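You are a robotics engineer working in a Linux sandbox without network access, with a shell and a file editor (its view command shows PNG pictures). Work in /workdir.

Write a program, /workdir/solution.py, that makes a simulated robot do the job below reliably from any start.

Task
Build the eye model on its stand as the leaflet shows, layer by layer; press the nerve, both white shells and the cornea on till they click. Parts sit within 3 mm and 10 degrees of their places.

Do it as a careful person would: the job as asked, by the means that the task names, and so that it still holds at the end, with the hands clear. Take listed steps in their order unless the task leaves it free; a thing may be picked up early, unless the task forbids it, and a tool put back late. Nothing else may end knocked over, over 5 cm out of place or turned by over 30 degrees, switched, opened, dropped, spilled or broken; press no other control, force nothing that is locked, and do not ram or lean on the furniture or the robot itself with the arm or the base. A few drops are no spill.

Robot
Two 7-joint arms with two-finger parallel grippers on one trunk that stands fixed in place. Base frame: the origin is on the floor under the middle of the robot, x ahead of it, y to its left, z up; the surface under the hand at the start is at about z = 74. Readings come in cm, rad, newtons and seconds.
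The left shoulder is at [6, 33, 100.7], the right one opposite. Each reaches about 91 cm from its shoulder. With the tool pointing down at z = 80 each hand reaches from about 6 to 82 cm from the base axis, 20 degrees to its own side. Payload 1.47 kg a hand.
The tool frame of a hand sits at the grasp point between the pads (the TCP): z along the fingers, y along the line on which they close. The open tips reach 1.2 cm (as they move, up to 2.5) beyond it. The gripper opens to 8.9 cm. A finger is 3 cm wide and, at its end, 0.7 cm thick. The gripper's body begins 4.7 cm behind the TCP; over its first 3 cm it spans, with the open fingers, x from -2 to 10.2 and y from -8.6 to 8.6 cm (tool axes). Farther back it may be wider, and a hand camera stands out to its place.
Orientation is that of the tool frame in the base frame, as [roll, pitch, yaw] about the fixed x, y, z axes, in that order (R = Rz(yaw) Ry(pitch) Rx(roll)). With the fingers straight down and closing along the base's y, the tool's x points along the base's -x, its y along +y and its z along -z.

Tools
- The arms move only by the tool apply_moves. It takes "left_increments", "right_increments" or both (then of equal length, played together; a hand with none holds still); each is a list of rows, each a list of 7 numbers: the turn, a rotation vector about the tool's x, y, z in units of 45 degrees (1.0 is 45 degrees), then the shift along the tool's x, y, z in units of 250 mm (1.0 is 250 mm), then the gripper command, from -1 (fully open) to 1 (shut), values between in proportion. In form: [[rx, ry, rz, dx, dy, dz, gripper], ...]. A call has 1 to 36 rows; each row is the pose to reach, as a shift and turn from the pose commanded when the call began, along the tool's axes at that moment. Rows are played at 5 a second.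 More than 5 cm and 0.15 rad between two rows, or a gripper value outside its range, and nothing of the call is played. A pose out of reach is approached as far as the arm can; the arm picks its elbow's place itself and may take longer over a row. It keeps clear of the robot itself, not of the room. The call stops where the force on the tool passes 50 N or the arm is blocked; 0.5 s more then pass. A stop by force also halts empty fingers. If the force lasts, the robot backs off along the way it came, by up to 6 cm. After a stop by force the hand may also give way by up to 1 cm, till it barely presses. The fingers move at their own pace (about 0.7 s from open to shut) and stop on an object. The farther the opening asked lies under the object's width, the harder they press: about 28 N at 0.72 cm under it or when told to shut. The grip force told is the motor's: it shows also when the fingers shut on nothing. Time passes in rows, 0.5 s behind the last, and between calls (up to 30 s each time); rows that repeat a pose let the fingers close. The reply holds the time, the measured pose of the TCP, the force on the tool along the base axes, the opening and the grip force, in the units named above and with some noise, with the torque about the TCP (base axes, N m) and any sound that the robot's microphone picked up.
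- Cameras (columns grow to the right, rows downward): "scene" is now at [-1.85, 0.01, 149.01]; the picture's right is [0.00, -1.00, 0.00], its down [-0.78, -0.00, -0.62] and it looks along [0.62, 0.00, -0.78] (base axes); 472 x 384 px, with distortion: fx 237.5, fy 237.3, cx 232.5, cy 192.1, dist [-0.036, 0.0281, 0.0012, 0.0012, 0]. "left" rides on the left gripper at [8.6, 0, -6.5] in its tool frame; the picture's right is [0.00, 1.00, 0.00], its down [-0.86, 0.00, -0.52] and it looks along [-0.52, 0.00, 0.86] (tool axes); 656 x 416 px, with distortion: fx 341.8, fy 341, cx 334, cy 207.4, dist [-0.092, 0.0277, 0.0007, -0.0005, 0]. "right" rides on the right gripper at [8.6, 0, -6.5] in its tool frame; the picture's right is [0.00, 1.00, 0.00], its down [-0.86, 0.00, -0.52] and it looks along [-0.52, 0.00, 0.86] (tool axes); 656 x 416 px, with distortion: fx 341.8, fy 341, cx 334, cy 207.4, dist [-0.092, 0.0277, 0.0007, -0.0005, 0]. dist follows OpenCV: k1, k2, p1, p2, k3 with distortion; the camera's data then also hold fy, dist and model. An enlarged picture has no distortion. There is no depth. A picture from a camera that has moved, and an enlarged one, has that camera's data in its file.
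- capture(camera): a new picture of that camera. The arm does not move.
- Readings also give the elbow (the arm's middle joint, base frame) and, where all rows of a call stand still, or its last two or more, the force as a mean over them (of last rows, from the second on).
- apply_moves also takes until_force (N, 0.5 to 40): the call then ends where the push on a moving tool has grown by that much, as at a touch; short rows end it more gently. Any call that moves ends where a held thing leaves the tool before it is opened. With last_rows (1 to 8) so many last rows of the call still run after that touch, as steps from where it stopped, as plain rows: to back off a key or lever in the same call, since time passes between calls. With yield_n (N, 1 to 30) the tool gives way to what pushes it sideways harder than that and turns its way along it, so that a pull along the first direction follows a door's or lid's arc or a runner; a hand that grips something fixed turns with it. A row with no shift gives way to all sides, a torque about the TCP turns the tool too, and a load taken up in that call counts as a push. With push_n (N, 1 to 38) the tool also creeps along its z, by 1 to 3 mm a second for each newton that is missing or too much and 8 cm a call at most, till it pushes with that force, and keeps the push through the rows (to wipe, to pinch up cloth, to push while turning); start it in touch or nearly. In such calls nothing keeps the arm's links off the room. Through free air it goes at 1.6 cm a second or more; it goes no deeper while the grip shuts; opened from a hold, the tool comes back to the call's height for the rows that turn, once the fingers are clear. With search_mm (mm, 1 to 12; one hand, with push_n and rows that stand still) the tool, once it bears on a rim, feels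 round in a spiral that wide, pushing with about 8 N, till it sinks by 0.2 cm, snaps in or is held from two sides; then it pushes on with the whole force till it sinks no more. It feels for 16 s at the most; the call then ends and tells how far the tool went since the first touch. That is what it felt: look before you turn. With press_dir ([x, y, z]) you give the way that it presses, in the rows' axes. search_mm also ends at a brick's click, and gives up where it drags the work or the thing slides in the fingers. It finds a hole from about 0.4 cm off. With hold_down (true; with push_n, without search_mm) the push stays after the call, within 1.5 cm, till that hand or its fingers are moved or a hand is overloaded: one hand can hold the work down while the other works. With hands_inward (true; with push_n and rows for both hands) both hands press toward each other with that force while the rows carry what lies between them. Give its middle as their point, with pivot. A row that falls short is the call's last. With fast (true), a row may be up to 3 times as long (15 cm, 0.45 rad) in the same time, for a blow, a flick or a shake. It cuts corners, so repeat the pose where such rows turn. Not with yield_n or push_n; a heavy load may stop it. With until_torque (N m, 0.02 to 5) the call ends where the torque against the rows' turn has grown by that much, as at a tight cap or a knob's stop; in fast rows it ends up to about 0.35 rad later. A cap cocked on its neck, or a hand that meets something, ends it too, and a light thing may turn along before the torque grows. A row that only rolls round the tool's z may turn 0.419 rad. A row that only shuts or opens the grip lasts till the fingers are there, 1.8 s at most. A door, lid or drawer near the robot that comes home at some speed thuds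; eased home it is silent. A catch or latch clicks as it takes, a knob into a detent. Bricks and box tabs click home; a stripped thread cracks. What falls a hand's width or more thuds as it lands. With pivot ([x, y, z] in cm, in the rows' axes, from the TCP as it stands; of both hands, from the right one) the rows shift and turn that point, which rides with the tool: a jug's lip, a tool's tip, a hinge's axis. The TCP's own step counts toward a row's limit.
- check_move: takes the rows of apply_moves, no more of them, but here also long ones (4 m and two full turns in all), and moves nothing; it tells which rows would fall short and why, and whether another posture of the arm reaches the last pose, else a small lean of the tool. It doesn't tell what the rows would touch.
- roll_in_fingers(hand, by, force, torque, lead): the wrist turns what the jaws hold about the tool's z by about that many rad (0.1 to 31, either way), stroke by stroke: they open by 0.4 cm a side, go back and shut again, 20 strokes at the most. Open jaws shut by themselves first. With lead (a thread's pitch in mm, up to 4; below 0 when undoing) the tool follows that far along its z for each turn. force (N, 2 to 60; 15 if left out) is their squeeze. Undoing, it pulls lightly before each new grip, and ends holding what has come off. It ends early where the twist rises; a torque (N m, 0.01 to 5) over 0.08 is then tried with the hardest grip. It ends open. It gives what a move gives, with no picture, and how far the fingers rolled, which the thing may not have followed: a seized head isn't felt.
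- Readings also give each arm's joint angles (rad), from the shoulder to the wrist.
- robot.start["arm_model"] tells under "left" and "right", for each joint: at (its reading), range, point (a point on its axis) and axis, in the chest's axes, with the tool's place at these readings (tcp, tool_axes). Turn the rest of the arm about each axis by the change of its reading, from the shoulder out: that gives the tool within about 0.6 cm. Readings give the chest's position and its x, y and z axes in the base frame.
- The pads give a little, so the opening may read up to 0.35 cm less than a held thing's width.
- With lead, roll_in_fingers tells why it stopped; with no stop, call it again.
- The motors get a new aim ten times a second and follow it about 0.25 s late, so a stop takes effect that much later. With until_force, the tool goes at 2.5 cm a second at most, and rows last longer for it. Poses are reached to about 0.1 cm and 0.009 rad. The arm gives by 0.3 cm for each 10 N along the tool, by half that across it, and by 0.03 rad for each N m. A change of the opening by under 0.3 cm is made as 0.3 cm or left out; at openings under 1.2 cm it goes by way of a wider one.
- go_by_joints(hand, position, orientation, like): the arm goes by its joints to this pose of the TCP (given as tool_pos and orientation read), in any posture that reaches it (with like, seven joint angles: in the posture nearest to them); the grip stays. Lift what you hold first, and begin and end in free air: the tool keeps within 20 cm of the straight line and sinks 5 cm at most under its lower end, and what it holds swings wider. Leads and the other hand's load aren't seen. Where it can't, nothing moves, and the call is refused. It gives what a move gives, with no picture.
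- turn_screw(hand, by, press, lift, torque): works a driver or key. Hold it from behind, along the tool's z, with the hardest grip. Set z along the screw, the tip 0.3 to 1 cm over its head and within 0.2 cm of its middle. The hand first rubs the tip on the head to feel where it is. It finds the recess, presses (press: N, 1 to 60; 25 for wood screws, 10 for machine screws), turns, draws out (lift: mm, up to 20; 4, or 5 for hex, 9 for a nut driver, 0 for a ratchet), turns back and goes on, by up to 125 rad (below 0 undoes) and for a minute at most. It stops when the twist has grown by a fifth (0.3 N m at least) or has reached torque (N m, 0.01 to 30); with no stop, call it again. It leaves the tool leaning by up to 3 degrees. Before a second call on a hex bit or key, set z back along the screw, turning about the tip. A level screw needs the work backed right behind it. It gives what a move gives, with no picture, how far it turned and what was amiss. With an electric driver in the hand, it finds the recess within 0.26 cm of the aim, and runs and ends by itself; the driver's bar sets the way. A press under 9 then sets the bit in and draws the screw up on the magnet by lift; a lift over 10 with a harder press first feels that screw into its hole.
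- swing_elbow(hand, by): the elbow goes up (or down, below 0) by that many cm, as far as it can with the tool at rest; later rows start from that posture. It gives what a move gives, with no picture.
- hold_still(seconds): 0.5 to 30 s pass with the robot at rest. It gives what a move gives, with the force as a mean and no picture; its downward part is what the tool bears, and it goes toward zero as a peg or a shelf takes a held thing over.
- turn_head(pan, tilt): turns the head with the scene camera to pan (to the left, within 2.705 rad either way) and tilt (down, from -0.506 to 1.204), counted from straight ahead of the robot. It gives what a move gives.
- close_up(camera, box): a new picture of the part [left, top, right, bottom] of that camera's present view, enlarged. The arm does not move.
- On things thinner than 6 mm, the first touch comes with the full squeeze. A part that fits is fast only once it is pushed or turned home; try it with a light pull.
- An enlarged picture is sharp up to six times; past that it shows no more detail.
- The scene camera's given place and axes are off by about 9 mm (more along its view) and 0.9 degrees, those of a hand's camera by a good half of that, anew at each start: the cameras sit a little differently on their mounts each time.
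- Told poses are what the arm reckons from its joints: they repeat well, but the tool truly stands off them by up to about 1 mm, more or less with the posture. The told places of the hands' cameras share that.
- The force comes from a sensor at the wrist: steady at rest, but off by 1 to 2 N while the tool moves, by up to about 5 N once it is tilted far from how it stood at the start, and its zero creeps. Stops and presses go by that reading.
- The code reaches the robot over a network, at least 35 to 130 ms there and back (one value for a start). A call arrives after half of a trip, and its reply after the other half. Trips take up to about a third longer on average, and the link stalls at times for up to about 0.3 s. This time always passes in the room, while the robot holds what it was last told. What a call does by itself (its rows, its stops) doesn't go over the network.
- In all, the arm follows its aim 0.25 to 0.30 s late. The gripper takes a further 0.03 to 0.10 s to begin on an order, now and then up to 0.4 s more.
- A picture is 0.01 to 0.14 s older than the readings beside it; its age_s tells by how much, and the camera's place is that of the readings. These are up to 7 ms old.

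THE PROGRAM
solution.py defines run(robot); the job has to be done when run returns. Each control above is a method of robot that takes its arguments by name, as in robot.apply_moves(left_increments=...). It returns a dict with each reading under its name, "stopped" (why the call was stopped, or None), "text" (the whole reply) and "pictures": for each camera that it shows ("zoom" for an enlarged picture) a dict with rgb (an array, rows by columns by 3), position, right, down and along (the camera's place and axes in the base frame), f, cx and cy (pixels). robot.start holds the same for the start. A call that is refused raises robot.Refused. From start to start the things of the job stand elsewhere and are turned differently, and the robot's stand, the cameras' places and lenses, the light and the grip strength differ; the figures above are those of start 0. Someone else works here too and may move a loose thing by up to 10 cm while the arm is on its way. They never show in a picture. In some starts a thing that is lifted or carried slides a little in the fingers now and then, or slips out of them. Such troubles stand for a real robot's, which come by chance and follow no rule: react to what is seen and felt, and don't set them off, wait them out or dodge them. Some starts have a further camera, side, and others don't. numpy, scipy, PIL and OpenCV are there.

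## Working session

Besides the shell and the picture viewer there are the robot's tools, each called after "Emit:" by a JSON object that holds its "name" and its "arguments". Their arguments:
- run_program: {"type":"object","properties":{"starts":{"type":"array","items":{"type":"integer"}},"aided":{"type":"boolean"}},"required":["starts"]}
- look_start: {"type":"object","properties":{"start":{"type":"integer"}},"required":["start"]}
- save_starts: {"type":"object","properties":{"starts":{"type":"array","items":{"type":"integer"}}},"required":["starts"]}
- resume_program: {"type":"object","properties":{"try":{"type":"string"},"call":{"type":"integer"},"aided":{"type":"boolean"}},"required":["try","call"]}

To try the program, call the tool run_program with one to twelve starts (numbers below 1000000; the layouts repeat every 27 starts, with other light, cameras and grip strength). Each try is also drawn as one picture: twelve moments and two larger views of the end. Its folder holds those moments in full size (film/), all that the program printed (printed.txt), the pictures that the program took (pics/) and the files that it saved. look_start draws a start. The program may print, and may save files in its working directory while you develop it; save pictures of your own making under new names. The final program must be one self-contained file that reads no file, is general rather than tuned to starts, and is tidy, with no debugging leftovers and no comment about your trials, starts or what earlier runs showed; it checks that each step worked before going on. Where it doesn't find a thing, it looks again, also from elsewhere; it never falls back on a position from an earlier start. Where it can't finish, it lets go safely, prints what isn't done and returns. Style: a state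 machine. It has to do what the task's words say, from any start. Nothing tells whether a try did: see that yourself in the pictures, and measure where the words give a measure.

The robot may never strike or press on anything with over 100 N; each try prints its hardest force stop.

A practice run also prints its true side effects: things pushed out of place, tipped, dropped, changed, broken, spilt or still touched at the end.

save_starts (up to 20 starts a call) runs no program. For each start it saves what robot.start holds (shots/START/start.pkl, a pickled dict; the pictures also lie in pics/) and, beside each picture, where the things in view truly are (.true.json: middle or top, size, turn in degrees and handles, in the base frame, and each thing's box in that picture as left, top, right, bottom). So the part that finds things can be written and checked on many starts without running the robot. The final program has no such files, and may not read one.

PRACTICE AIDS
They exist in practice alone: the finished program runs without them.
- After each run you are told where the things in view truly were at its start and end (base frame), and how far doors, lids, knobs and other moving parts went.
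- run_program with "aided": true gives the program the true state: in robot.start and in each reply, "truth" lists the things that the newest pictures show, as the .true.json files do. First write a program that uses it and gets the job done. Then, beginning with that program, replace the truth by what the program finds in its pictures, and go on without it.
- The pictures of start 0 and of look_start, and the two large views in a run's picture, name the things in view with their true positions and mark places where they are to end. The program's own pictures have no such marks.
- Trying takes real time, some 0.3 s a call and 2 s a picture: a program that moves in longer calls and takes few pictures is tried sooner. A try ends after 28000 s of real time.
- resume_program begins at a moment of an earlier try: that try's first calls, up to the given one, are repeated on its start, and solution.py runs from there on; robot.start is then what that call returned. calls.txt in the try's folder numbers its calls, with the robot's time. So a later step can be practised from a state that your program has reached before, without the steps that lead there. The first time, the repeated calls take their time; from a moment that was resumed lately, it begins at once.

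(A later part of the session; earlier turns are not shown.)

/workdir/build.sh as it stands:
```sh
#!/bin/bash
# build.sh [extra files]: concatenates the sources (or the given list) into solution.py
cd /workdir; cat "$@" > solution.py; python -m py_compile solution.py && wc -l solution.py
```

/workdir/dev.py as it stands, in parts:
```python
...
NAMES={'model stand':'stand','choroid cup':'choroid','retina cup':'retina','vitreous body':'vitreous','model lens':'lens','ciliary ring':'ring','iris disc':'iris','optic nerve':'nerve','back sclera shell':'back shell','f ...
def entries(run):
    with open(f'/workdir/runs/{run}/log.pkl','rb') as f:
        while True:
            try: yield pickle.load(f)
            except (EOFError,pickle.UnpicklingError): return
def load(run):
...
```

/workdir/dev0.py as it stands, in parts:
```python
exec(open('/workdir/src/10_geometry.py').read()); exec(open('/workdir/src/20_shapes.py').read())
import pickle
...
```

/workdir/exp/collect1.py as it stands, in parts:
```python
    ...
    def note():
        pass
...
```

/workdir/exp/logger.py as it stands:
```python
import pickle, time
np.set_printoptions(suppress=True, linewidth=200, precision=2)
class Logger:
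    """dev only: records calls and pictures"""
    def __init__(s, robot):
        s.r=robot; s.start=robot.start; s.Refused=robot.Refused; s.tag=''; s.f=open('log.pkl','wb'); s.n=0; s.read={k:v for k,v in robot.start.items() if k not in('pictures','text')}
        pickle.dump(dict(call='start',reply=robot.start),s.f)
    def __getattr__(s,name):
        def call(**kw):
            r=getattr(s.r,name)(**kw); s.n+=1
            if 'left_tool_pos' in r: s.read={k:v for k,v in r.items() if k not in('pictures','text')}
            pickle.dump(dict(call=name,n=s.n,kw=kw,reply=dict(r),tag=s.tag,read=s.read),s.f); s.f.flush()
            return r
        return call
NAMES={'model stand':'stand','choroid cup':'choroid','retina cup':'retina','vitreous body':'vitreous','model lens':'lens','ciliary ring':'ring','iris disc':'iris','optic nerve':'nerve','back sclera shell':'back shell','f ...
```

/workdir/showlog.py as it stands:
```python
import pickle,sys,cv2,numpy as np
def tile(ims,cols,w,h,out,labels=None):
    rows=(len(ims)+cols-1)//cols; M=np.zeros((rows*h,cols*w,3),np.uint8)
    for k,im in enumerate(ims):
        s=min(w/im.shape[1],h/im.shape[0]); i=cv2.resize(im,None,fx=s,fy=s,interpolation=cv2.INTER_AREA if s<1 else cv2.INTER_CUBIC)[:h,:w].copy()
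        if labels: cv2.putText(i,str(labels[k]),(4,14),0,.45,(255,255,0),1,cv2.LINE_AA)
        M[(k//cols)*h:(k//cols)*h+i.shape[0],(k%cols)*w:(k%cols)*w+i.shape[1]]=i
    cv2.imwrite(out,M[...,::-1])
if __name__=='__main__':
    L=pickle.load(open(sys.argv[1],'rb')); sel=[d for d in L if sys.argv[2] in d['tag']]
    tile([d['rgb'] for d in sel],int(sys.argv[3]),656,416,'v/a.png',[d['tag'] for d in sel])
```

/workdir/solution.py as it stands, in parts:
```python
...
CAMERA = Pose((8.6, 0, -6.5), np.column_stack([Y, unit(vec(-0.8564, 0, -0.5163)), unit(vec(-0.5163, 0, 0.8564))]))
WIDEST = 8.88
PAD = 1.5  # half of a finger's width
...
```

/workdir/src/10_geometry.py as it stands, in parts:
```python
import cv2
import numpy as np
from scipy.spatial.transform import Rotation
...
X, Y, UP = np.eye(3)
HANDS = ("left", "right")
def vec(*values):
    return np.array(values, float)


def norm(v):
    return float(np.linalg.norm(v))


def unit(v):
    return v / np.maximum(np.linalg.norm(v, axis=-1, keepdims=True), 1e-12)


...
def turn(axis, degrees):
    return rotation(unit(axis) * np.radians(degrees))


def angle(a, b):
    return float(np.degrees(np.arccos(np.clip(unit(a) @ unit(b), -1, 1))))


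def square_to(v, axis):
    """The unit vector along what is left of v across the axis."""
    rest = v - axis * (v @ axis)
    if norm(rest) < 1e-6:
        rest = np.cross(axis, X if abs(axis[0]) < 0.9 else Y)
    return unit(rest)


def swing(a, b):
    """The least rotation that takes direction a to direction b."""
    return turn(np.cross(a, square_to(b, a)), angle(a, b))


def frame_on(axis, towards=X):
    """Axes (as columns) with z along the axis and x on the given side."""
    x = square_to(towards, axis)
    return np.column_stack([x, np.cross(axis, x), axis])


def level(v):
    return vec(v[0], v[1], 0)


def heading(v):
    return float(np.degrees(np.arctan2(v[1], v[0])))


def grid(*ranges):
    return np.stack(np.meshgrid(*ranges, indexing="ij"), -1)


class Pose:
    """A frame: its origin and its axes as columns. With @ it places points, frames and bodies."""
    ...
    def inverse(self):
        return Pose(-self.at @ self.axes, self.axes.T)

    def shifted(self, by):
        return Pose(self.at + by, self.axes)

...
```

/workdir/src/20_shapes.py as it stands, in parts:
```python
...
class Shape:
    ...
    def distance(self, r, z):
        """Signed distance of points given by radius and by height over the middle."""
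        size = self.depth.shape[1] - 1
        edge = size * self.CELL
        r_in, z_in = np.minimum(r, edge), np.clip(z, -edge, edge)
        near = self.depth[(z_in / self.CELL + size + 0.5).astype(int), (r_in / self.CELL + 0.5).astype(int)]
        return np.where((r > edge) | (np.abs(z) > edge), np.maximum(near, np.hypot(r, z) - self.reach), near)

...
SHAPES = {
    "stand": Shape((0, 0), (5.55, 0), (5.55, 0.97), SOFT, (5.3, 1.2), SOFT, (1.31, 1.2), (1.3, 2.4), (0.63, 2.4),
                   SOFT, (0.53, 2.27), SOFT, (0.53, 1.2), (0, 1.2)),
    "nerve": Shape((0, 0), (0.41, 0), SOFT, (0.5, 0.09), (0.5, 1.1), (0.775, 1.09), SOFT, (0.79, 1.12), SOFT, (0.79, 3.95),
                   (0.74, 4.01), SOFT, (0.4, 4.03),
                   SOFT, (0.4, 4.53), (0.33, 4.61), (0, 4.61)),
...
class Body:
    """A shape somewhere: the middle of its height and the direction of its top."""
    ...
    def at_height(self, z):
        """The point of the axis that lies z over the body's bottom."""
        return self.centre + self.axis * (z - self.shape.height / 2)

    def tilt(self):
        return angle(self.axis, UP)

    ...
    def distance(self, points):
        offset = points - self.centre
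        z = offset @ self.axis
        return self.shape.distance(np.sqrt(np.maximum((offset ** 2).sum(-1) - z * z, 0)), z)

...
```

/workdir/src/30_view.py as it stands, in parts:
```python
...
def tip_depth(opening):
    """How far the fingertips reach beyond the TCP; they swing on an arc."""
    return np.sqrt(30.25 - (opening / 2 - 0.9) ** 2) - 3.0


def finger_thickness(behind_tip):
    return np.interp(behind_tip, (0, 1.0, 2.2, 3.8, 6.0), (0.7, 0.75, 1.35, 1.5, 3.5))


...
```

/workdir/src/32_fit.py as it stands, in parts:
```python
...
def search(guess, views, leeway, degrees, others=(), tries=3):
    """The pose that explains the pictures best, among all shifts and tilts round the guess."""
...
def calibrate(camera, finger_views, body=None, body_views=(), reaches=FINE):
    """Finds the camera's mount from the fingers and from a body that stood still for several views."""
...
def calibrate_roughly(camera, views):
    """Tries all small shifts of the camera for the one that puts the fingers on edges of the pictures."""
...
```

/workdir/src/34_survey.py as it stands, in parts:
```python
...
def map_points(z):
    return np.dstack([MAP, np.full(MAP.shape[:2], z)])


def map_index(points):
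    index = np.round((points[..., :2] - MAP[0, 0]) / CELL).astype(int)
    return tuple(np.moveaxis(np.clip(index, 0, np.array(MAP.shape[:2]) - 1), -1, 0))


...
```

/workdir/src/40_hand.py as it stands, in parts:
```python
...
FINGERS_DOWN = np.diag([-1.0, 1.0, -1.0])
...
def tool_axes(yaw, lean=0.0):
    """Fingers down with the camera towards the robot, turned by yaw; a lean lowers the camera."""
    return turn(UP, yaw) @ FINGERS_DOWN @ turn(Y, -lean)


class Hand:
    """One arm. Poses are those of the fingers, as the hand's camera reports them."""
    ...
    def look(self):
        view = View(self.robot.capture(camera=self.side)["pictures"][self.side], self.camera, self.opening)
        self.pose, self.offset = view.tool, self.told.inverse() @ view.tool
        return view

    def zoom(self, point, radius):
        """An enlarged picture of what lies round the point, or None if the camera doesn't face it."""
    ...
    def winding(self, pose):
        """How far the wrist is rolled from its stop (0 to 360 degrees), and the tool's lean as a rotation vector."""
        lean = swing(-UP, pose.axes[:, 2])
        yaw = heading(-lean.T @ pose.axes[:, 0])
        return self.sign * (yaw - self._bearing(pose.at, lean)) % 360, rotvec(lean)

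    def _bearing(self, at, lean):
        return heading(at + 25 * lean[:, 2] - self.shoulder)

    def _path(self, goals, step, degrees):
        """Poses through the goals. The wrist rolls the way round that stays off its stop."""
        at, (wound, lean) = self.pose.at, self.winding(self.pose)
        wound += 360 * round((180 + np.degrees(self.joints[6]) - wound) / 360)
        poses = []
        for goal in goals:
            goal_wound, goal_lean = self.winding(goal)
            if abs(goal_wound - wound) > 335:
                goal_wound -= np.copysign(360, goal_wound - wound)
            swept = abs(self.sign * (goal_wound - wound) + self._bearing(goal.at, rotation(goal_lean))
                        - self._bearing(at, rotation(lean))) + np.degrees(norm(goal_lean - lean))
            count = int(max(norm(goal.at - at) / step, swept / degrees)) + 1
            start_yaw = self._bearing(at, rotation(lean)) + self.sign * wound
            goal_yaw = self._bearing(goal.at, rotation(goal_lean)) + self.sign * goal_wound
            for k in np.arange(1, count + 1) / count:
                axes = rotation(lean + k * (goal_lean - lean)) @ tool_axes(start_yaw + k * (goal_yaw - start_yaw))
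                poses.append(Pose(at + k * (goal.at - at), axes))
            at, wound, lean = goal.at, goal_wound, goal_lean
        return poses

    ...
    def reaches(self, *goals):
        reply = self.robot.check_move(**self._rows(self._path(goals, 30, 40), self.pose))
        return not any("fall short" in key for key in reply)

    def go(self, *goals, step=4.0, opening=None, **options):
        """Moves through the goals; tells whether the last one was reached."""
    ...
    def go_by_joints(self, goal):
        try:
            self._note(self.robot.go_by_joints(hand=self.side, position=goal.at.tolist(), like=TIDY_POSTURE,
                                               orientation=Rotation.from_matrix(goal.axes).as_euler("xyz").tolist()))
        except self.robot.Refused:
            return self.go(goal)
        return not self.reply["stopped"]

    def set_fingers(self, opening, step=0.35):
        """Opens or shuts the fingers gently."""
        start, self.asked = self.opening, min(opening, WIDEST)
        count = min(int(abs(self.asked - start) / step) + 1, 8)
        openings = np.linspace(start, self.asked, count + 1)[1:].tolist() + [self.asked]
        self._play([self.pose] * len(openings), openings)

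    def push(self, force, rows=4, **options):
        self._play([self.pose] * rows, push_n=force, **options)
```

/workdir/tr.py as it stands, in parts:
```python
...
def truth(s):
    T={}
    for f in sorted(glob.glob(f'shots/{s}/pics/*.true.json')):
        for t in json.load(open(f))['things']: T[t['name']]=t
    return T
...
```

View /workdir/runs/005_start27/film.png

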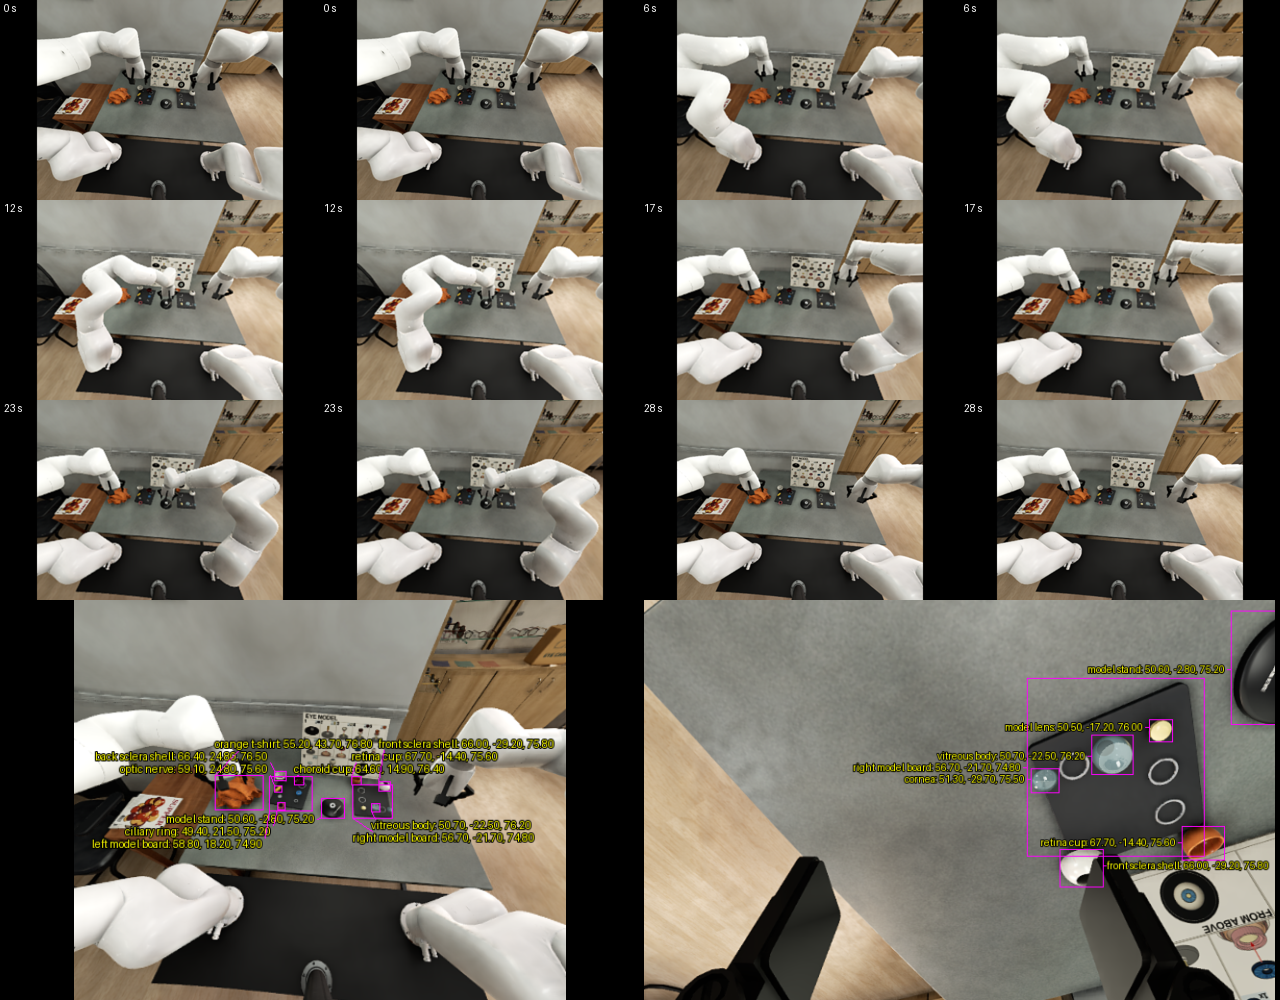

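```bash
cd /workdir && cat > src/36_scene.py <<'E'
# ---------------------------------------------------------------- what is where

class Part:
    """How a part is handled. Its bottom ends at seat over the table. The pads pinch it at height
    pinch and reach past that by one of the bites. It may be let go as high as drop over its seat.
    A part that clicks is pressed at height press_at with the fingers press_opening apart."""

    def __init__(self, name, seat, pinch, bites, drop, press_at, press_opening, clicks=False):
        self.name, self.seat, self.pinch, self.bites, self.drop = name, seat, pinch, bites, drop
        self.press_at, self.press_opening, self.clicks = press_at, press_opening, clicks
        self.shape = SHAPES[name]
        self.width = 2 * self.shape.radius


PARTS = (
    Part("nerve", 1.3, 3.0, (0.7, 0.5), 0.0, 4.61, 0.0, clicks=True),
    Part("back shell", 5.32, 3.35, (1.0, 0.6), 0.0, 3.4, 4.9, clicks=True),
    Part("choroid", 6.37, 2.5, (0.35,), 0.6, 2.7, 4.3),
    Part("retina", 6.67, 2.45, (0.35,), 0.6, 2.7, 3.7),
    Part("vitreous", 6.97, 1.85, (0.25,), 1.1, 2.75, 2.2),
    Part("lens", 9.47, 0.5, (0.25,), 0.3, 0.93, 0.0),
    Part("ring", 9.72, 0.6, (0.4, 0.25), 0.2, 0.9, 2.5),
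    Part("iris", 10.37, 0.25, (0.2,), 0.4, 0.4, 0.0),
    Part("front shell", 8.72, 0.3, (0.15,), 0.1, 2.63, 2.0, clicks=True),
    Part("cornea", 11.04, 0.55, (0.2,), 0.1, 1.36, 0.0, clicks=True),
)


class Scene:
    """The table, the boards, the stand with what is built on it, the loose parts, and the height of all else."""

    def __init__(self):
        self.table, self.boards, self.built, self.loose = 74.0, [], [], {}
        self.heights = np.zeros(MAP.shape[:2])
        self.bare = np.zeros(MAP.shape[:2], bool)

    def seat(self, part):
        return Body(part.name, self.built[0].at_height(part.seat + part.shape.height / 2))

    def move_model(self, by):
        self.built = [Body(body.name, body.centre + by, body.axis) for body in self.built]

    def others(self, name):
        return [body for body in (*self.built, *self.loose.values()) if body.name != name]

    def room(self, points, without=None):
        """How far the nearest of the points is from anything but the part named."""
        height = self.heights[map_index(points)]
        over = points[:, 2] - self.table - height
        room = np.where(height > 0, over / 2, over).min()
        for pose, fixtures in self.boards:
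            local = pose.inverse() @ points[points[:, 2] < self.table + 5]
            if len(local):
                out = np.abs(local[:, :2]) - BOARD[:2]
                room = min(room, np.maximum(out.max(1), local[:, 2]).min())
                for x, y, outer, inner, top in fixtures:
                    r = np.hypot(local[:, 0] - x, local[:, 1] - y)
                    room = min(room, np.maximum(np.maximum(r - outer, inner - r) - 0.2, local[:, 2] - top).min())
        for body in self.others(without):
            near = points[((points - body.centre) ** 2).sum(1) < (body.shape.reach + 3) ** 2]
            if len(near):
                room = min(room, body.distance(near).min())
        return float(min(room, 3.0))


E
cat > src/50_plan.py <<'E'
# ---------------------------------------------------------------- planning

def box_points(low, high, spacing=1.3):
    points = grid(*[np.linspace(a, b, int((b - a) / spacing) + 2) for a, b in zip(low, high)]).reshape(-1, 3)
    return points[((points == low) | (points == high)).any(1)]


CAMERA_POINTS = box_points((2, -3, -10), (10.2, 3, -4.7))
WRIST_POINTS = np.array([turn(UP, a) @ vec(4.8, 0, -z) for a in range(0, 360, 30) for z in range(11, 31, 2)])


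@functools.lru_cache(None)
def hand_points(opening):
    """Points on the fingers, and on the rest of the hand, in the tool frame."""
    x, out, behind = grid(np.linspace(-PAD, PAD, 9), (0, 0.5, 1), (0, 0.5, 1.2, 2.2, 3.2, 4.2, 5.2)).reshape(-1, 3).T
    finger = np.column_stack([x, opening / 2 + out * finger_thickness(behind), tip_depth(opening) - behind])
    span = max(opening / 2 + 4.2, 6.0)
    return (np.vstack([finger, finger * (1, -1, 1)]),
            np.vstack([box_points((-2, -span, -11), (2, span, -4.7)), CAMERA_POINTS, WRIST_POINTS]))


def hand_room(scene, pose, opening, without=None):
    """The room round the hand; its body counts as a centimetre thicker than it is."""
    fingers, body = hand_points(round(opening, 1))
    return min(scene.room(pose @ fingers, without), scene.room(pose @ body) - 1.0)


def crowding(room, enough=0.8):
    """A cost that grows as the room round the hand shrinks, and steeply once there is none."""
    return 10 * max(enough - room, 0) + 400 * max(0.08 - room, 0)


def strain(hand, pose):
    """A cost for how near the pose is to what the arm can't do."""
    wound, lean = hand.winding(pose)
    spare = hand.spare_reach(pose)
    if spare < 0.6 or not 12 < wound < 348:
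        return np.inf
    return (2 * max(3 - spare, 0) + max(spare - 28, 0) + 0.02 * abs(wound - 45) + 0.2 * max(25 - wound, 0)
            + 0.08 * np.degrees(norm(lean)))


def cheapest_first(options, extra_cost, limit=70.0):
    """Gives (cost, option) in order of the whole cost. The dear extra cost is worked out only where it can matter."""
    heap = [(cost, k, False) for k, (cost, _) in enumerate(options) if cost < limit]
    heapq.heapify(heap)
    while heap and heap[0][0] < limit:
        cost, k, whole = heapq.heappop(heap)
        if whole:
            yield cost, options[k][1]
        else:
            heapq.heappush(heap, (cost + extra_cost(options[k][1]), k, True))


def approach(pose):
    """The way out of a grasp: upward, between the pads."""
    return square_to(UP, pose.axes[:, 1])


def raised(hand, pose, by):
    """The pose lifted, and drawn in towards the shoulder where the arm would be too short."""
    lifted = pose.shifted(approach(pose) * by)
    return lifted.shifted(unit(level(hand.shoulder - pose.at)) * 1.2 * max(0.8 - hand.spare_reach(lifted), 0))


def lookouts(scene, hand, point, distance, apart_from=()):
    """Poses from which the hand's camera sees the point, away from the given eyes."""
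    options = []
    for yaw, lean in itertools.product(range(0, 360, 15), (0, 12, 24)):
        axes = tool_axes(yaw, lean)
        pose = Pose(point - axes @ (CAMERA @ (UP * distance)), axes)
        if all(norm(pose @ CAMERA.at - eye) > 0.42 * distance for eye in apart_from):
            options.append((strain(hand, pose), pose))
    return cheapest_first(options, lambda pose: crowding(hand_room(scene, pose, WIDEST), 2.0))


def placements(scene, hand, part, held, target):
    """Poses of the hand that bring what it holds onto the target, or as little above it as the fingers allow."""
    upright = swing(FINGERS_DOWN @ held.axis, target.axis) @ FINGERS_DOWN
    options = []
    for yaw in range(0, 360, 10):
        axes = turn(UP, yaw) @ upright
        pose = Pose(target.centre - axes @ held.centre, axes)
        options.append((strain(hand, pose) + strain(hand, pose.shifted(UP * 3)) / 4, pose))

    def extra_cost(pose):
        drop = release_height(scene, part, pose)
        body = hand_points(round(part.width, 1))[1]
        return 8 * drop + 150 * max(drop - part.drop - 0.1, 0) + crowding(scene.room(pose @ body) - 1.0)

    return cheapest_first(options, extra_cost)


def release_height(scene, part, pose):
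    """How far over the pose the fingers can open without touching anything."""
    fingers = np.vstack([hand_points(round(part.width + gap, 1))[0] for gap in (-0.2, 0.5)])
    height = 0.0
    while height < 3:
        missing = 0.05 - scene.room(pose @ fingers + UP * height, part.name)
        if missing <= 0.005:
            break
        height += max(missing, 0.03)
    return height


def spot_for(scene, hand, part, near):
    """The part as it would rest on a free piece of table, well within the hand's reach."""
    free = scene.bare.copy()
    for body in scene.others(part.name):
        free &= np.linalg.norm(MAP - body.centre[:2], axis=2) > body.shape.reach
    room = cv2.distanceTransform(free.astype(np.uint8), cv2.DIST_L2, 5) * CELL
    away = np.linalg.norm(MAP - hand.shoulder[:2], axis=2)
    cost = 5 * np.maximum(part.shape.reach + 4 - room, 0) + 0.5 * np.abs(away - 55) + 0.15 * np.linalg.norm(MAP - near[:2], axis=2)
    place = vec(*MAP[np.unravel_index(cost.argmin(), cost.shape)], scene.table)
    if part.name == "nerve":
        return Body(part.name, place + UP * part.shape.radius, level(hand.shoulder - place))
    return Body(part.name, place + UP * part.shape.height / 2)


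class Grasp:
    def __init__(self, hand, pose, held):
        self.hand, self.pose, self.held = hand, pose, held
        self.opening = None


def grasps(scene, hands, part, body, relay_cost):
    """Ways to take the part, best first. One from which it can't go onto the model costs the relay."""
    options, onward = [], {}
    spins = frame_on(body.axis, UP if body.tilt() > 3 else X)
    for spin, lean in itertools.product(range(0, 360, 15), np.arange(-105, 106, 7.5)):
        axes = spins @ tool_axes(spin, lean)
        if axes[2, 2] > -0.57 or abs(axes[2, 1]) > 0.5:
            continue
        low_side = -np.clip(2 * axes[2, 0], -0.9, 0.9)
        for hand, bite, x in itertools.product(hands, part.bites, {0.0, round(low_side, 1)}):
            pose = Pose(body.at_height(part.pinch) - axes @ vec(x, 0, tip_depth(part.width) - bite), axes)
            cost = (strain(hand, pose) + 20 * (part.bites[0] - bite) + abs(x) + 8 * abs(axes[2, 1])
                    + 0.05 * min(abs(lean), abs(abs(lean) - 90)) + 0.1 * hand.sign * (hand.shoulder[1] - body.centre[1]))
            options.append((cost, Grasp(hand, pose, pose.inverse() @ body)))

    def extra_cost(grasp):
        key = (grasp.hand.side, *np.round(grasp.held.centre, 2), *np.round(grasp.held.axis, 2))
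        if key not in onward:
            onward[key] = next(placements(scene, grasp.hand, part, grasp.held, scene.seat(part)), (np.inf,))[0]
        shut = hand_room(scene, grasp.pose, part.width, part.name)
        cost, grasp.opening = min(
            (crowding(min(shut, *(hand_room(scene, raised(grasp.hand, grasp.pose, by), part.width + gap, part.name)
                                  for by in (0, 1.5)))) + 4 * (1.4 - gap), part.width + gap) for gap in (1.4, 0.7))
        return cost + min(onward[key], relay_cost)

    return cheapest_first(options, extra_cost, 90.0)


def routes(scene, hand, goal, held=None):
    """Ways to the goal that keep the hand, and what it holds, clear of everything."""
    def room(pose):
        free = hand_room(scene, pose, max(hand.opening, hand.asked), held and held.name)
        return min(free, scene.room(pose @ held.centre[None], held.name) - held.shape.reach + 1) if held else free

    def waypoint(pose, height, inward):
        pose = pose.shifted(UP * max(scene.table + height - pose.at[2], 0) + unit(level(hand.shoulder - pose.at)) * inward)
        return raised(hand, pose, 0)

    enough = min(1.6, room(hand.pose) - 0.15, room(goal) - 0.15)
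    ways = [[goal]]
    for inward, height in itertools.product((0, 8, 16), (12, 17, 23, 30)):
        first, last = waypoint(hand.pose, height, inward), waypoint(goal, height, inward)
        ways += [[last, goal], [first, goal], [first, last, goal]]
    for way in ways:
        if all(hand.spare_reach(pose) > 0.1 and room(pose) >= enough for pose in hand.path(way, 2.0, 10.0)):
            yield way


E
python - <<'E'
import pickle
st=pickle.load(open('/workdir/shots/0/start.pkl','rb'))
print(st['arm_model']['left'])
E
grep -n "64.87\|7\.6" /workdir/*.py | head
```

```text
{'at': [0.71349, -0.14504, -0.20944, 2.00154, -0.03124, 1.2816, -2.62672], 'range': [[-3.05433, 3.05433], [-2.02458, 2.05949], [-3.05433, 3.05433], [-0.05236, 3.15905], [-3.05433, 3.05433], [-1.65806, 3.10669], [-3.05433, 3.05433]], 'point': [[6.0, 33.0, 0.0], [6.0, 33.0, 0.0], [2.8, 35.77, 28.99], [7.36, 33.27, 29.73], [37.97, 16.22, 27.41], [37.97, 16.22, 27.41], [44.58, 12.48, 17.71]], 'axis': [[0.0, 0.0, -1.0], [0.6545, 0.7561, 0.0], [0.1092, -0.0946, -0.9895], [0.4846, 0.8742, -0.03], [-0.8342, 0.4722, 0.2848], [0.4926, 0.8703, -0.0001], [-0.0003, 0.0003, 1.0]], 'slides': [False, False, False, False, False, False, False], 'tcp': [44.59, 12.47, 2.73], 'tool_axes': [[-1.0, 0.0001, -0.0003], [0.0001, 1.0, -0.0003], [0.0003, -0.0003, -1.0]]}
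```

```bash
cd /workdir && python - <<'E'
s=open('src/40_hand.py').read()
s=s.replace("self._path(","self.path(").replace("def _path(","def path(")
s=s.replace('''    def _bearing(self''','''    def spare_reach(self, pose):
        """How much farther the wrist could go from the shoulder."""
        along = pose.axes[:, 2]
        arm = pose.at - 24.68 * along - self.shoulder
        return 64.87 - np.hypot(arm @ along, norm(np.cross(arm, along)) - 7.6)

    def _bearing(self''')
open('src/40_hand.py','w').write(s)
s=open('src/10_geometry.py').read()
s=s.replace("import cv2\n","import functools\nimport heapq\nimport itertools\n\nimport cv2\n")
open('src/10_geometry.py','w').write(s)
E
cat > src/60_job.py <<'E'
# ---------------------------------------------------------------- the job

class Job:
    """The state machine. Each state is a method that does one step and returns the next state."""

    def __init__(self, robot):
        self.robot, self.scene = robot, Scene()
        self.hands = [Hand(robot, side) for side in HANDS]
        self.hand, self.held, self.views, self.tries = self.hands[0], None, [], 0

    @property
    def part(self):
        return PARTS[len(self.scene.built) - 1]

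    # ---- moving and measuring

    def parking(self, hand):
        return Pose((40, 32 * hand.sign, 102), tool_axes(25 * hand.sign))

    def travel(self, goal, opening=None):
        hand = self.hand
        hand.asked = hand.asked if opening is None else min(opening, WIDEST)
        for way in itertools.islice(routes(self.scene, hand, goal, self.held), 4):
            if hand.reaches(*way):
                return hand.go(*way)
            log('no reach', hand.reply['time'], goal.at, len(way))  #dev
        return False

    def use(self, hand):
        if hand is not self.hand:
            self.travel(self.parking(self.hand), WIDEST)
            self.hand = hand

    def look_at(self, body, count, margin=1.5):
        """Enlarged pictures of the body from several sides."""
        views = []
        for _ in range(count):
            poses = lookouts(self.scene, self.hand, body.centre, 17 + body.shape.reach, [view.eye for view in views])
            if any(self.travel(pose, WIDEST) for _, pose in itertools.islice(poses, 3)):
                views.append(self.hand.zoom(body.centre, body.shape.reach + margin))
        return [view for view in views if view]

    def measure_held(self, margin=0.6):
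        body = self.hand.pose @ self.held
        view = self.hand.zoom(body.centre, body.shape.reach + margin)
        body = fit(self.hand.pose @ self.held, [view], slack=(0.2, 10))
        if body.support < 0.6:
            body = search(body, [view], 0.8, 40)
        self.held = self.hand.pose.inverse() @ body
        log('held', self.held.centre, self.held.axis, body.support, self.hand.opening)  #dev
        return view

    # ---- states

    def choose(self):
        if len(self.scene.built) > len(PARTS):
            return self.finish
        body = self.scene.loose[self.part.name]
        self.use(min(self.hands, key=lambda hand: norm(hand.shoulder - body.centre)))
        return self.inspect

    def inspect(self):
        guess = self.scene.loose[self.part.name]
        self.views = self.look_at(guess, 2)
        body = search(guess, self.views, 1.2, 180, self.scene.others(guess.name))
        self.scene.loose[body.name] = body
        log('inspect', body.name, body.centre, body.axis, body.support, self.error(body))  #dev
        return self.pick

    def pick(self):
        part, scene, hand = self.part, self.scene, self.hand
        body = scene.loose[part.name]
        for cost, grasp in itertools.islice(grasps(scene, [hand], part, body, 30.0), 12):
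            hover = raised(hand, grasp.pose, 4.0)
            if hand.reaches(hover, grasp.pose) and self.travel(hover, grasp.opening + 1):
                break
        else:
            log('no grasp')  #dev
            return self.finish
        log('grasp', cost, grasp.held.centre, grasp.held.axis, grasp.pose.axes[:, 2], hand.winding(grasp.pose)[0], grasp.opening, hand.joints)  #dev
        view = hand.zoom(body.centre, body.shape.reach + 0.8)
        now = fit(body, [*self.views, view], scene.others(body.name), slack=(0.3, 5))
        pose = grasp.pose.shifted(now.centre - body.centre)
        hand.go(raised(hand, pose, 2.0), opening=grasp.opening)
        ok = hand.go(pose, step=0.5, until_force=8)
        hand.set_fingers(part.width - 0.75)
        log('shut', ok, hand.opening, hand.reply[hand.side + '_finger_force'], hand.reply[hand.side + '_ft_force'])  #dev
        self.held = hand.pose.inverse() @ now
        hand.go(raised(hand, pose, 4.0), step=1.5)
        del scene.loose[part.name]
        self.measure_held()
        if hand.opening < part.width - 0.55:
            return self.finish
        return self.place

    def relay(self):
        part, scene, hand = self.part, self.scene, self.hand
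        target = spot_for(scene, hand, part, hand.pose.at)
        if part.name == "nerve":
            level_axes = swing(hand.pose.axes @ self.held.axis, level(hand.pose.axes @ self.held.axis)) @ hand.pose.axes
            axes = turn(UP, heading(target.axis) - heading(level_axes @ self.held.axis)) @ level_axes
            poses = [Pose(target.centre - axes @ self.held.centre, axes)]
        else:
            poses = [pose for _, pose in itertools.islice(placements(scene, hand, part, self.held, target), 4)]
        for pose in poses:
            pose = pose.shifted(UP * release_height(scene, part, pose))
            if self.travel(raised(hand, pose, 2.0)):
                break
        else:
            return self.finish
        ok = hand.go(pose, step=0.3, until_force=4)
        log('relay', ok, target.centre, hand.pose.at - pose.at)  #dev
        scene.loose[part.name] = hand.pose @ self.held
        self.release()
        return self.inspect

    def release(self):
        self.hand.set_fingers(self.part.width + 0.6, 0.25)
        self.held = None
        self.hand.go(raised(self.hand, self.hand.pose, 4.0), step=1.5)

    def place(self):
        part, scene, hand = self.part, self.scene, self.hand
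        for cost, pose in itertools.islice(placements(scene, hand, part, self.held, scene.seat(part)), 6):
            if cost < 30 and self.travel(raised(hand, pose, 8.0)):
                break
        else:
            return self.relay
        log('place', cost, release_height(scene, part, pose), pose.axes[:, 2], hand.winding(pose)[0], hand.joints)  #dev
        views = []
        for height in (8.0, 3.5):
            hand.go(raised(hand, pose, height))
            views.append(hand.zoom(scene.built[-1].at_height(scene.built[-1].shape.height), 4.0))
            self.measure_held()
            self.track_model(views)
            axes = swing(pose.axes @ self.held.axis, UP) @ pose.axes
            pose = Pose(scene.seat(part).centre - axes @ self.held.centre, axes)
        pose = pose.shifted(UP * release_height(scene, part, pose))
        hand.go(pose.shifted(UP * 1.8), step=1.5)
        ok = hand.go(pose, step=0.2, until_force=6)
        log('lowered', ok, hand.pose.at - pose.at, hand.reply[hand.side + '_ft_force'], sound(hand))  #dev
        self.observe('lowered')  #dev
        if part.clicks:
            hand.push(15, rows=8, press_dir=(-UP @ hand.pose.axes).tolist())
            log('pushed', hand.pose.at - pose.at, hand.reply[hand.side + '_ft_force'], sound(hand))  #dev
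            hand.go(hand.pose.shifted(UP * 0.25))
        self.release()
        self.observe('released')  #dev
        scene.built.append(scene.seat(part))
        return self.press if part.clicks else self.verify

    def track_model(self, views):
        scene = self.scene
        top = scene.built[-1]
        mark = top if top.name in ("stand", "nerve") else scene.built[2]
        others = scene.others(mark.name) + ([self.hand.pose @ self.held] if self.held else [])
        found = fit(mark, views[-1:], others, slack=(0.2, 0.3))
        eye = views[-1].eye
        shift = eye + (found.centre - eye) * (mark.centre - eye)[2] / (found.centre - eye)[2] - mark.centre
        log('track', mark.name, shift, found.centre - mark.centre, found.support)  #dev
        scene.move_model(shift)

    def press(self):
        scene, hand = self.scene, self.hand
        part = PARTS[len(scene.built) - 2]
        top = Body(part.name, (0, 0, tip_depth(part.press_opening) + part.press_at - part.shape.height / 2), -UP)
        options = [(strain(hand, pose), pose) for pose in (
            Pose(scene.built[-1].centre - tool_axes(yaw) @ top.centre, tool_axes(yaw)) for yaw in range(0, 360, 10))]
        pose = min(options, key=lambda option: option[0])[1]
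        self.travel(pose.shifted(UP * 2.5), part.press_opening)
        hand.go(pose.shifted(UP * 0.8), step=1)
        hand.go(pose.shifted(-UP * 0.3), step=0.15, until_force=3)
        log('touch', hand.pose.at - pose.at, hand.reply[hand.side + '_ft_force'], sound(hand))  #dev
        for force in (15, 25, 35):
            hand.push(force, rows=6)
            log('press', force, hand.pose.at - pose.at, hand.reply[hand.side + '_ft_force'], sound(hand))  #dev
        hand.go(pose.shifted(UP * 3), step=1)
        return self.verify

    def verify(self):
        body = self.scene.built[-1]
        views = self.look_at(body, 2)
        found = fit(body, views, self.scene.others(body.name), slack=(0.3, 10))
        log('verify', body.name, found.centre - body.centre, found.tilt(), found.support, self.error(body))  #dev
        self.observe('verify')  #dev
        return self.choose

    def finish(self):
        self.use(self.hands[self.hand is self.hands[0]])
        return None


E
cat > exp/phys1.py <<'E'

ROBOT=None
def log(*a):
    def f(x):
        if isinstance(x,(float,np.floating)): return '%.2f'%x
        if isinstance(x,(list,np.ndarray)): return '['+' '.join('%.2f'%v for v in x)+']'
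        return str(x)
    line='%.0f #%d '%(ROBOT.read['time'],ROBOT.n)+' '.join(map(f,a))
    open('dev.txt','a').write(line+'\n')
def sound(hand):
    r=hand.reply
    return {k:v for k,v in r.items() if k not in hand.robot.start and k!='text' and 'mean' not in k and v}
def truth_now():
    return ROBOT.truth
def error(self,body):
    t=ROBOT.truth.get(body.name)
    return 'err [%.2f %.2f %.2f] tilt %s'%(*(body.centre-t['centre']),t['tilt']) if t else ''
def observe(self,tag):
    other=self.hands[self.hand is self.hands[0]]
    ROBOT.tag='obs '+tag; other.zoom(self.scene.built[-1].centre+UP*2,7); ROBOT.tag=''
def parking(self,hand):
    p=vec(42,34*hand.sign,94); ax=turn(X,-45*hand.sign)@tool_axes(35*hand.sign)
    return Pose(p,ax)
def setup(self):
    robot=self.robot; S=self.scene
    for h in self.hands: h.go_by_joints(Pose((40,30*h.sign,103),tool_axes(25*h.sign)))
    for h in self.hands:
        views=[]
        for k,(x,y,z) in enumerate([(47,27,108),(52,10,106)]):
            ax=tool_axes(10*h.sign,-15); h.go(Pose(vec(x,y*h.sign,z)-ax@CAMERA.at,ax)); robot.tag='survey'; views.append(h.look()); robot.tag=''
        calibrate_roughly(h.camera,views)
        stand=Body('stand',ROBOT.truth['stand']['centre']); sv=[h.zoom(stand.centre,7)]
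        self.hand=h; sv+=self.look_at(stand,2); fv=views+[h.look()]
        stand=calibrate(h.camera,fv,search(stand,sv,1.0,0),sv); log('stand',stand.centre,self.error(stand),h.camera.mount.at)
        if not S.built: S.built=[Body('stand',stand.centre)]
        h.go(h.pose.shifted(UP*6),self.parking(h))
    for p in PARTS: S.loose[p.name]=Body(p.name,ROBOT.truth[p.name]['centre'])
    for side,f in zip(HANDS,FIXTURES):
        t=ROBOT.truth[side+' model board']; S.boards.append((Pose((*t['centre'][:2],74.8),turn(UP,t['yaw']+90)),f))
    t=ROBOT.truth['eye model leaflet']; L=(MAP-t['centre'][:2])@turn(UP,t['yaw']+90)[:2,:2]
    S.heights=np.clip(2.75*(9.65-np.abs(L[...,0])),0,27)*(np.abs(L[...,1])<21)
    S.bare=(MAP[...,0]>32)&(np.abs(MAP[...,1])<30)&(S.heights==0)
    for pose,_ in S.boards: S.bare&=(np.abs((pose.inverse()@map_points(74))[...,:2])-BOARD[:2]).max(2)>0
    return self.choose
Job.error=error; Job.observe=observe; Job.parking=parking; Job.setup=setup
def run(robot):
    global ROBOT
    ROBOT=robot=Logger(robot); job=Job(robot); state=job.setup
    try:
        for _ in range(90):
            state=state()
            if not state: break
    except Exception:
        import traceback; print(traceback.format_exc()[-900:])
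E
python - <<'E'
s=open('/workdir/exp/logger.py').read()
s=s.replace("pickle.dump(dict(call='start',reply=robot.start),s.f)","pickle.dump(dict(call='start',reply=robot.start),s.f); s.truth={}; s.note(robot.start)\n    def note(s,r):\n        for t in r.get('truth') or []: s.truth[NAMES.get(t['name'],t['name'])]=t")
s=s.replace("s.n+=1\n","s.n+=1; s.note(r)\n")
open('/workdir/exp/logger.py','w').write(s)
E
cat > t8.py <<'E'
from dev import *
import sys
st=pickle.load(open('shots/0/start.pkl','rb'))
class R: start=st
def scene_from(T,poses):
    S=Scene(); S.built=[Body('stand',T['stand']['centre'])]
    for p in PARTS: S.loose[p.name]=poses[p.name]
    for side,f in zip(HANDS,FIXTURES):
        t=T[side+' model board']; S.boards.append((Pose((*t['centre'][:2],74.8),turn(UP,t['yaw']+90)),f))
    t=T['eye model leaflet']; L=(MAP-t['centre'][:2])@turn(UP,t['yaw']+90)[:2,:2]
    S.heights=np.clip(2.75*(9.65-np.abs(L[...,0])),0,27)*(np.abs(L[...,1])<21)
    S.bare=(MAP[...,0]>32)&(np.abs(MAP[...,1])<30)&(S.heights==0)
    for pose,_ in S.boards: S.bare&=(np.abs((pose.inverse()@map_points(74))[...,:2])-BOARD[:2]).max(2)>0
    return S
if __name__=='__main__':
  P5=pickle.load(open('poses5.pkl','rb')); print(list(P5.items())[:1])
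E
python t8.py; cat t4.py | head -20
```

```text
[(('005_start27', 'nerve'), (array([59.1 , 24.78, 75.66]), array([-0.82,  0.57,  0.  ]), 0.8553110548937229))]
from dev import *
rng=np.random.default_rng(0); res={}; S={}
for run in RUNS5:
    views,cams,T=load5(run); o=[]; t0=time.time()
    for n in SHAPES:
        if n=='stand' or n not in T or (len(sys.argv)>1 and n not in sys.argv): continue
        vs=[v for v in views if v.tag[8:]==n]; c=vec(*T[n]['centre'])
        if not vs: continue
        b=search(Body(n,c+rng.normal(size=3)*.3),vs,1.0,180); res[run,n]=(b.centre,b.axis,b.support); S.setdefault(n,[]).append(b.support)
        e=b.centre-c
        if norm(e)>.3 or abs(b.tilt()-T[n]['tilt'])>4 or b.support<.5:
            print(run[4:],n,len(vs),e,'tilt %.0f/%d'%(b.tilt(),T[n]['tilt']),'sup %.2f'%b.support,'merit %.0f'%b.merit)
print('t %.1f'%(time.time()-t0))
for n in S: print(n,np.sort(S[n]))
if len(sys.argv)==1: pickle.dump(res,open('poses5.pkl','wb'))
```

```bash
cd /workdir && cat >> t8.py <<'E'
  for run in RUNS5:
    T={}
    for e in entries(run):
        for t in e['reply'].get('truth') or []: T.setdefault(NAMES.get(t['name'],t['name']),t)
    S=scene_from(T,{p.name:Body(p.name,*P5[run,p.name][:2]) for p in PARTS}); H=[Hand(R,s) for s in HANDS]; o=[]; t0=time.time()
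    for p in PARTS:
        b=S.loose[p.name]; h=min(H,key=lambda h:norm(h.shoulder-b.centre))
        g=next(grasps(S,[h],p,b,30.),None)
        if g:
            c,g=g; pl=next(placements(S,h,p,g.held,S.seat(p)),None)
            o.append('%s t%.0f c%.0f l%.0f r%.0f w%.0f %s'%(p.name[:3],b.tilt(),c,angle(g.pose.axes[:,2],-UP),angle(g.held.axis,-UP),h.winding(g.pose)[0],'p%.0f d%.1f'%(pl[0],release_height(S,p,pl[1])) if pl else 'RELAY'))
        else: o.append(p.name+' NONE')
        del S.loose[p.name]; S.built.append(S.seat(p))
    print(run[9:],'|'.join(o),'%.1fs'%(time.time()-t0))
E
python t8.py
```

```text
[(('005_start27', 'nerve'), (array([59.1 , 24.78, 75.66]), array([-0.82,  0.57,  0.  ]), 0.8553110548937229))]
27 ner t90 c30 l52 r38 w138 p4 d0.0|bac t0 c1 l0 r0 w38 p0 d0.0|cho t11 c6 l11 r0 w76 p2 d0.3|ret t16 c9 l9 r7 w29 p5 d0.5|vit t1 c9 l1 r0 w59 p7 d0.9|len t0 c8 l0 r0 w50 p1 d0.1|rin t26 c15 l3 r23 w187 p3 d0.1|iri t1 c9 l1 r0 w51 p2 d0.3|fro t11 c8 l11 r0 w38 p0 d0.0|cor t1 c7 l1 r0 w94 p0 d0.0 33.6s
28 ner t90 c47 l0 r90 w129 RELAY|bac t0 c1 l0 r0 w41 p0 d0.0|cho t0 c5 l0 r0 w51 p3 d0.3|ret t0 c5 l0 r0 w44 p3 d0.4|vit t1 c9 l1 r0 w46 p7 d0.9|len t0 c8 l0 r0 w123 p1 d0.1|rin t1 c8 l1 r0 w41 p1 d0.0|iri t0 c10 l0 r0 w36 p3 d0.3|fro t0 c43 l0 r0 w51 p0 d0.0|cor t1 c7 l1 r0 w49 p0 d0.0 21.8s
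29 ner t90 c40 l0 r90 w178 RELAY|bac t0 c-0 l0 r0 w40 p0 d0.0|cho t0 c4 l0 r0 w39 p2 d0.3|ret t38 c24 l29 r68 w211 p13 d0.7|vit t1 c10 l1 r0 w47 p7 d0.9|len t0 c9 l0 r0 w50 p1 d0.1|rin t0 c6 l0 r0 w30 p0 d0.0|iri t1 c7 l1 r0 w39 p2 d0.3|fro t16 c11 l16 r0 w101 p0 d0.0|cor t0 c8 l0 r0 w148 p0 d0.0 28.9s
30 ner t90 c42 l0 r90 w53 RELAY|bac t0 c3 l8 r7 w38 p1 d0.0|cho t0 c7 l7 r8 w45 p4 d0.4|ret t0 c4 l0 r0 w49 p3 d0.4|vit t1 c9 l1 r0 w45 p7 d0.9|len t0 c7 l0 r0 w46 p1 d0.1|rin t1 c6 l1 r0 w41 p0 d0.0|iri t0 c8 l0 r0 w48 p2 d0.3|fro t0 c8 l0 r0 w33 p0 d0.0|cor t1 c7 l1 r0 w40 p0 d0.0 20.3s
31 ner t88 c44 l2 r90 w87 RELAY|bac t0 c5 l8 r8 w42 p1 d0.0|cho t0 c5 l0 r0 w45 p3 d0.3|ret t0 c4 l0 r0 w40 p3 d0.4|vit t7 c10 l7 r0 w33 p7 d0.9|len t0 c7 l0 r0 w43 p1 d0.1|rin t1 c7 l1 r0 w45 p0 d0.0|iri t0 c10 l0 r0 w100 p2 d0.3|fro t12 c8 l12 r0 w52 p0 d0.0|cor t10 c7 l10 r0 w132 p0 d0.0 31.2s
32 ner t90 c77 l0 r90 w171 RELAY|bac t0 c0 l0 r0 w48 p0 d0.0|cho t27 c11 l20 r7 w144 p5 d0.5|ret t0 c6 l0 r0 w50 p3 d0.4|vit t1 c11 l1 r0 w32 p7 d0.9|len t1 c8 l1 r0 w61 p1 d0.1|rin t1 c5 l1 r0 w126 p0 d0.0|iri t1 c8 l1 r0 w43 p2 d0.3|fro t3 c8 l3 r0 w71 p0 d0.0|cor t0 c12 l0 r0 w261 p0 d0.0 29.7s
34 ner t90 c47 l0 r90 w44 RELAY|bac t45 c11 l15 r60 w21 p6 d0.0|cho t0 c11 l7 r8 w39 p7 d0.5|ret t3 c7 l5 r8 w39 p5 d0.5|vit t0 c8 l0 r0 w51 p7 d0.9|len t0 c6 l0 r0 w26 p1 d0.1|rin t22 c13 l7 r15 w200 p2 d0.0|iri t0 c16 l7 r8 w41 p7 d0.4|fro t11 c12 l4 r15 w24 p3 d0.2|cor t0 c6 l0 r0 w44 p0 d0.0 29.7s
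36 ner t90 c30 l8 r82 w97 p17 d0.0|bac t0 c-0 l0 r0 w43 p0 d0.0|cho t0 c4 l0 r0 w42 p2 d0.3|ret t32 c22 l35 r60 w57 p12 d0.7|vit t13 c14 l13 r0 w120 p8 d0.9|len t1 c11 l1 r0 w43 p3 d0.1|rin t1 c7 l1 r0 w167 p0 d0.0|iri t1 c8 l1 r0 w42 p2 d0.3|fro t0 c16 l0 r0 w46 p2 d0.0|cor t12 c14 l5 r15 w100 p4 d0.2 35.3s
37 ner t90 c51 l0 r90 w22 RELAY|bac t55 c12 l13 r68 w186 p7 d0.0|cho t0 c4 l0 r0 w43 p2 d0.3|ret t0 c5 l0 r0 w47 p3 d0.4|vit t1 c10 l1 r0 w52 p7 d0.9|len t0 c8 l0 r0 w44 p1 d0.1|rin t0 c7 l0 r0 w88 p0 d0.0|iri t1 c8 l1 r0 w42 p2 d0.3|fro t0 c8 l0 r0 w48 p0 d0.0|cor t1 c6 l1 r0 w56 p0 d0.0 23.1s
38 ner t89 c71 l52 r38 w102 p4 d0.0|bac t0 c1 l0 r0 w39 p0 d0.0|cho t0 c5 l0 r0 w35 p2 d0.3|ret t0 c5 l0 r0 w45 p3 d0.4|vit t1 c9 l1 r0 w38 p7 d0.9|len t1 c10 l1 r0 w161 p1 d0.1|rin t1 c7 l1 r0 w23 p0 d0.0|iri t1 c8 l1 r0 w48 p2 d0.3|fro t12 c10 l12 r0 w58 p0 d0.0|cor t35 c27 l20 r15 w14 p3 d0.2 29.6s
39 ner t90 c40 l0 r90 w23 RELAY|bac t0 c-0 l0 r0 w41 p0 d0.0|cho t0 c3 l0 r0 w51 p2 d0.3|ret t0 c6 l0 r0 w44 p3 d0.4|vit t1 c10 l1 r0 w47 p7 d0.9|len t0 c9 l0 r0 w50 p1 d0.1|rin t26 c6 l26 r0 w66 p0 d0.0|iri t3 c7 l3 r0 w38 p2 d0.3|fro t0 c24 l0 r0 w158 p0 d0.0|cor t0 c7 l0 r0 w42 p0 d0.0 23.0s
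40 ner t114 c44 l24 r90 w87 RELAY|bac t0 c2 l0 r0 w46 p0 d0.0|cho t0 c9 l7 r8 w30 p5 d0.5|ret t4 c11 l11 r15 w40 p7 d0.7|vit t1 c9 l1 r0 w48 p7 d0.9|len t0 c8 l0 r0 w48 p1 d0.1|rin t1 c6 l1 r0 w49 p0 d0.0|iri t1 c8 l1 r0 w45 p2 d0.3|fro t0 c8 l0 r0 w37 p0 d0.0|cor t0 c6 l0 r0 w42 p0 d0.0 20.8s
```

```bash
cd /workdir && sed -i 's/^    options = \[\]\n    for yaw in range(0, 360, 10):/XX/' src/50_plan.py && python - <<'E'
s=open('/workdir/src/50_plan.py').read()
s=s.replace("""    options = []
    for yaw in range(0, 360, 10):
        axes = turn(UP, yaw) @ upright
""","""    options = []
    for yaw in range(0, 360, 10) if angle(upright[:, 2], -UP) < 56 else ():
        axes = turn(UP, yaw) @ upright
""")
open('/workdir/src/50_plan.py','w').write(s)
E
./build.sh src/*.py exp/logger.py exp/phys1.py
```

```text
1318 solution.py
```

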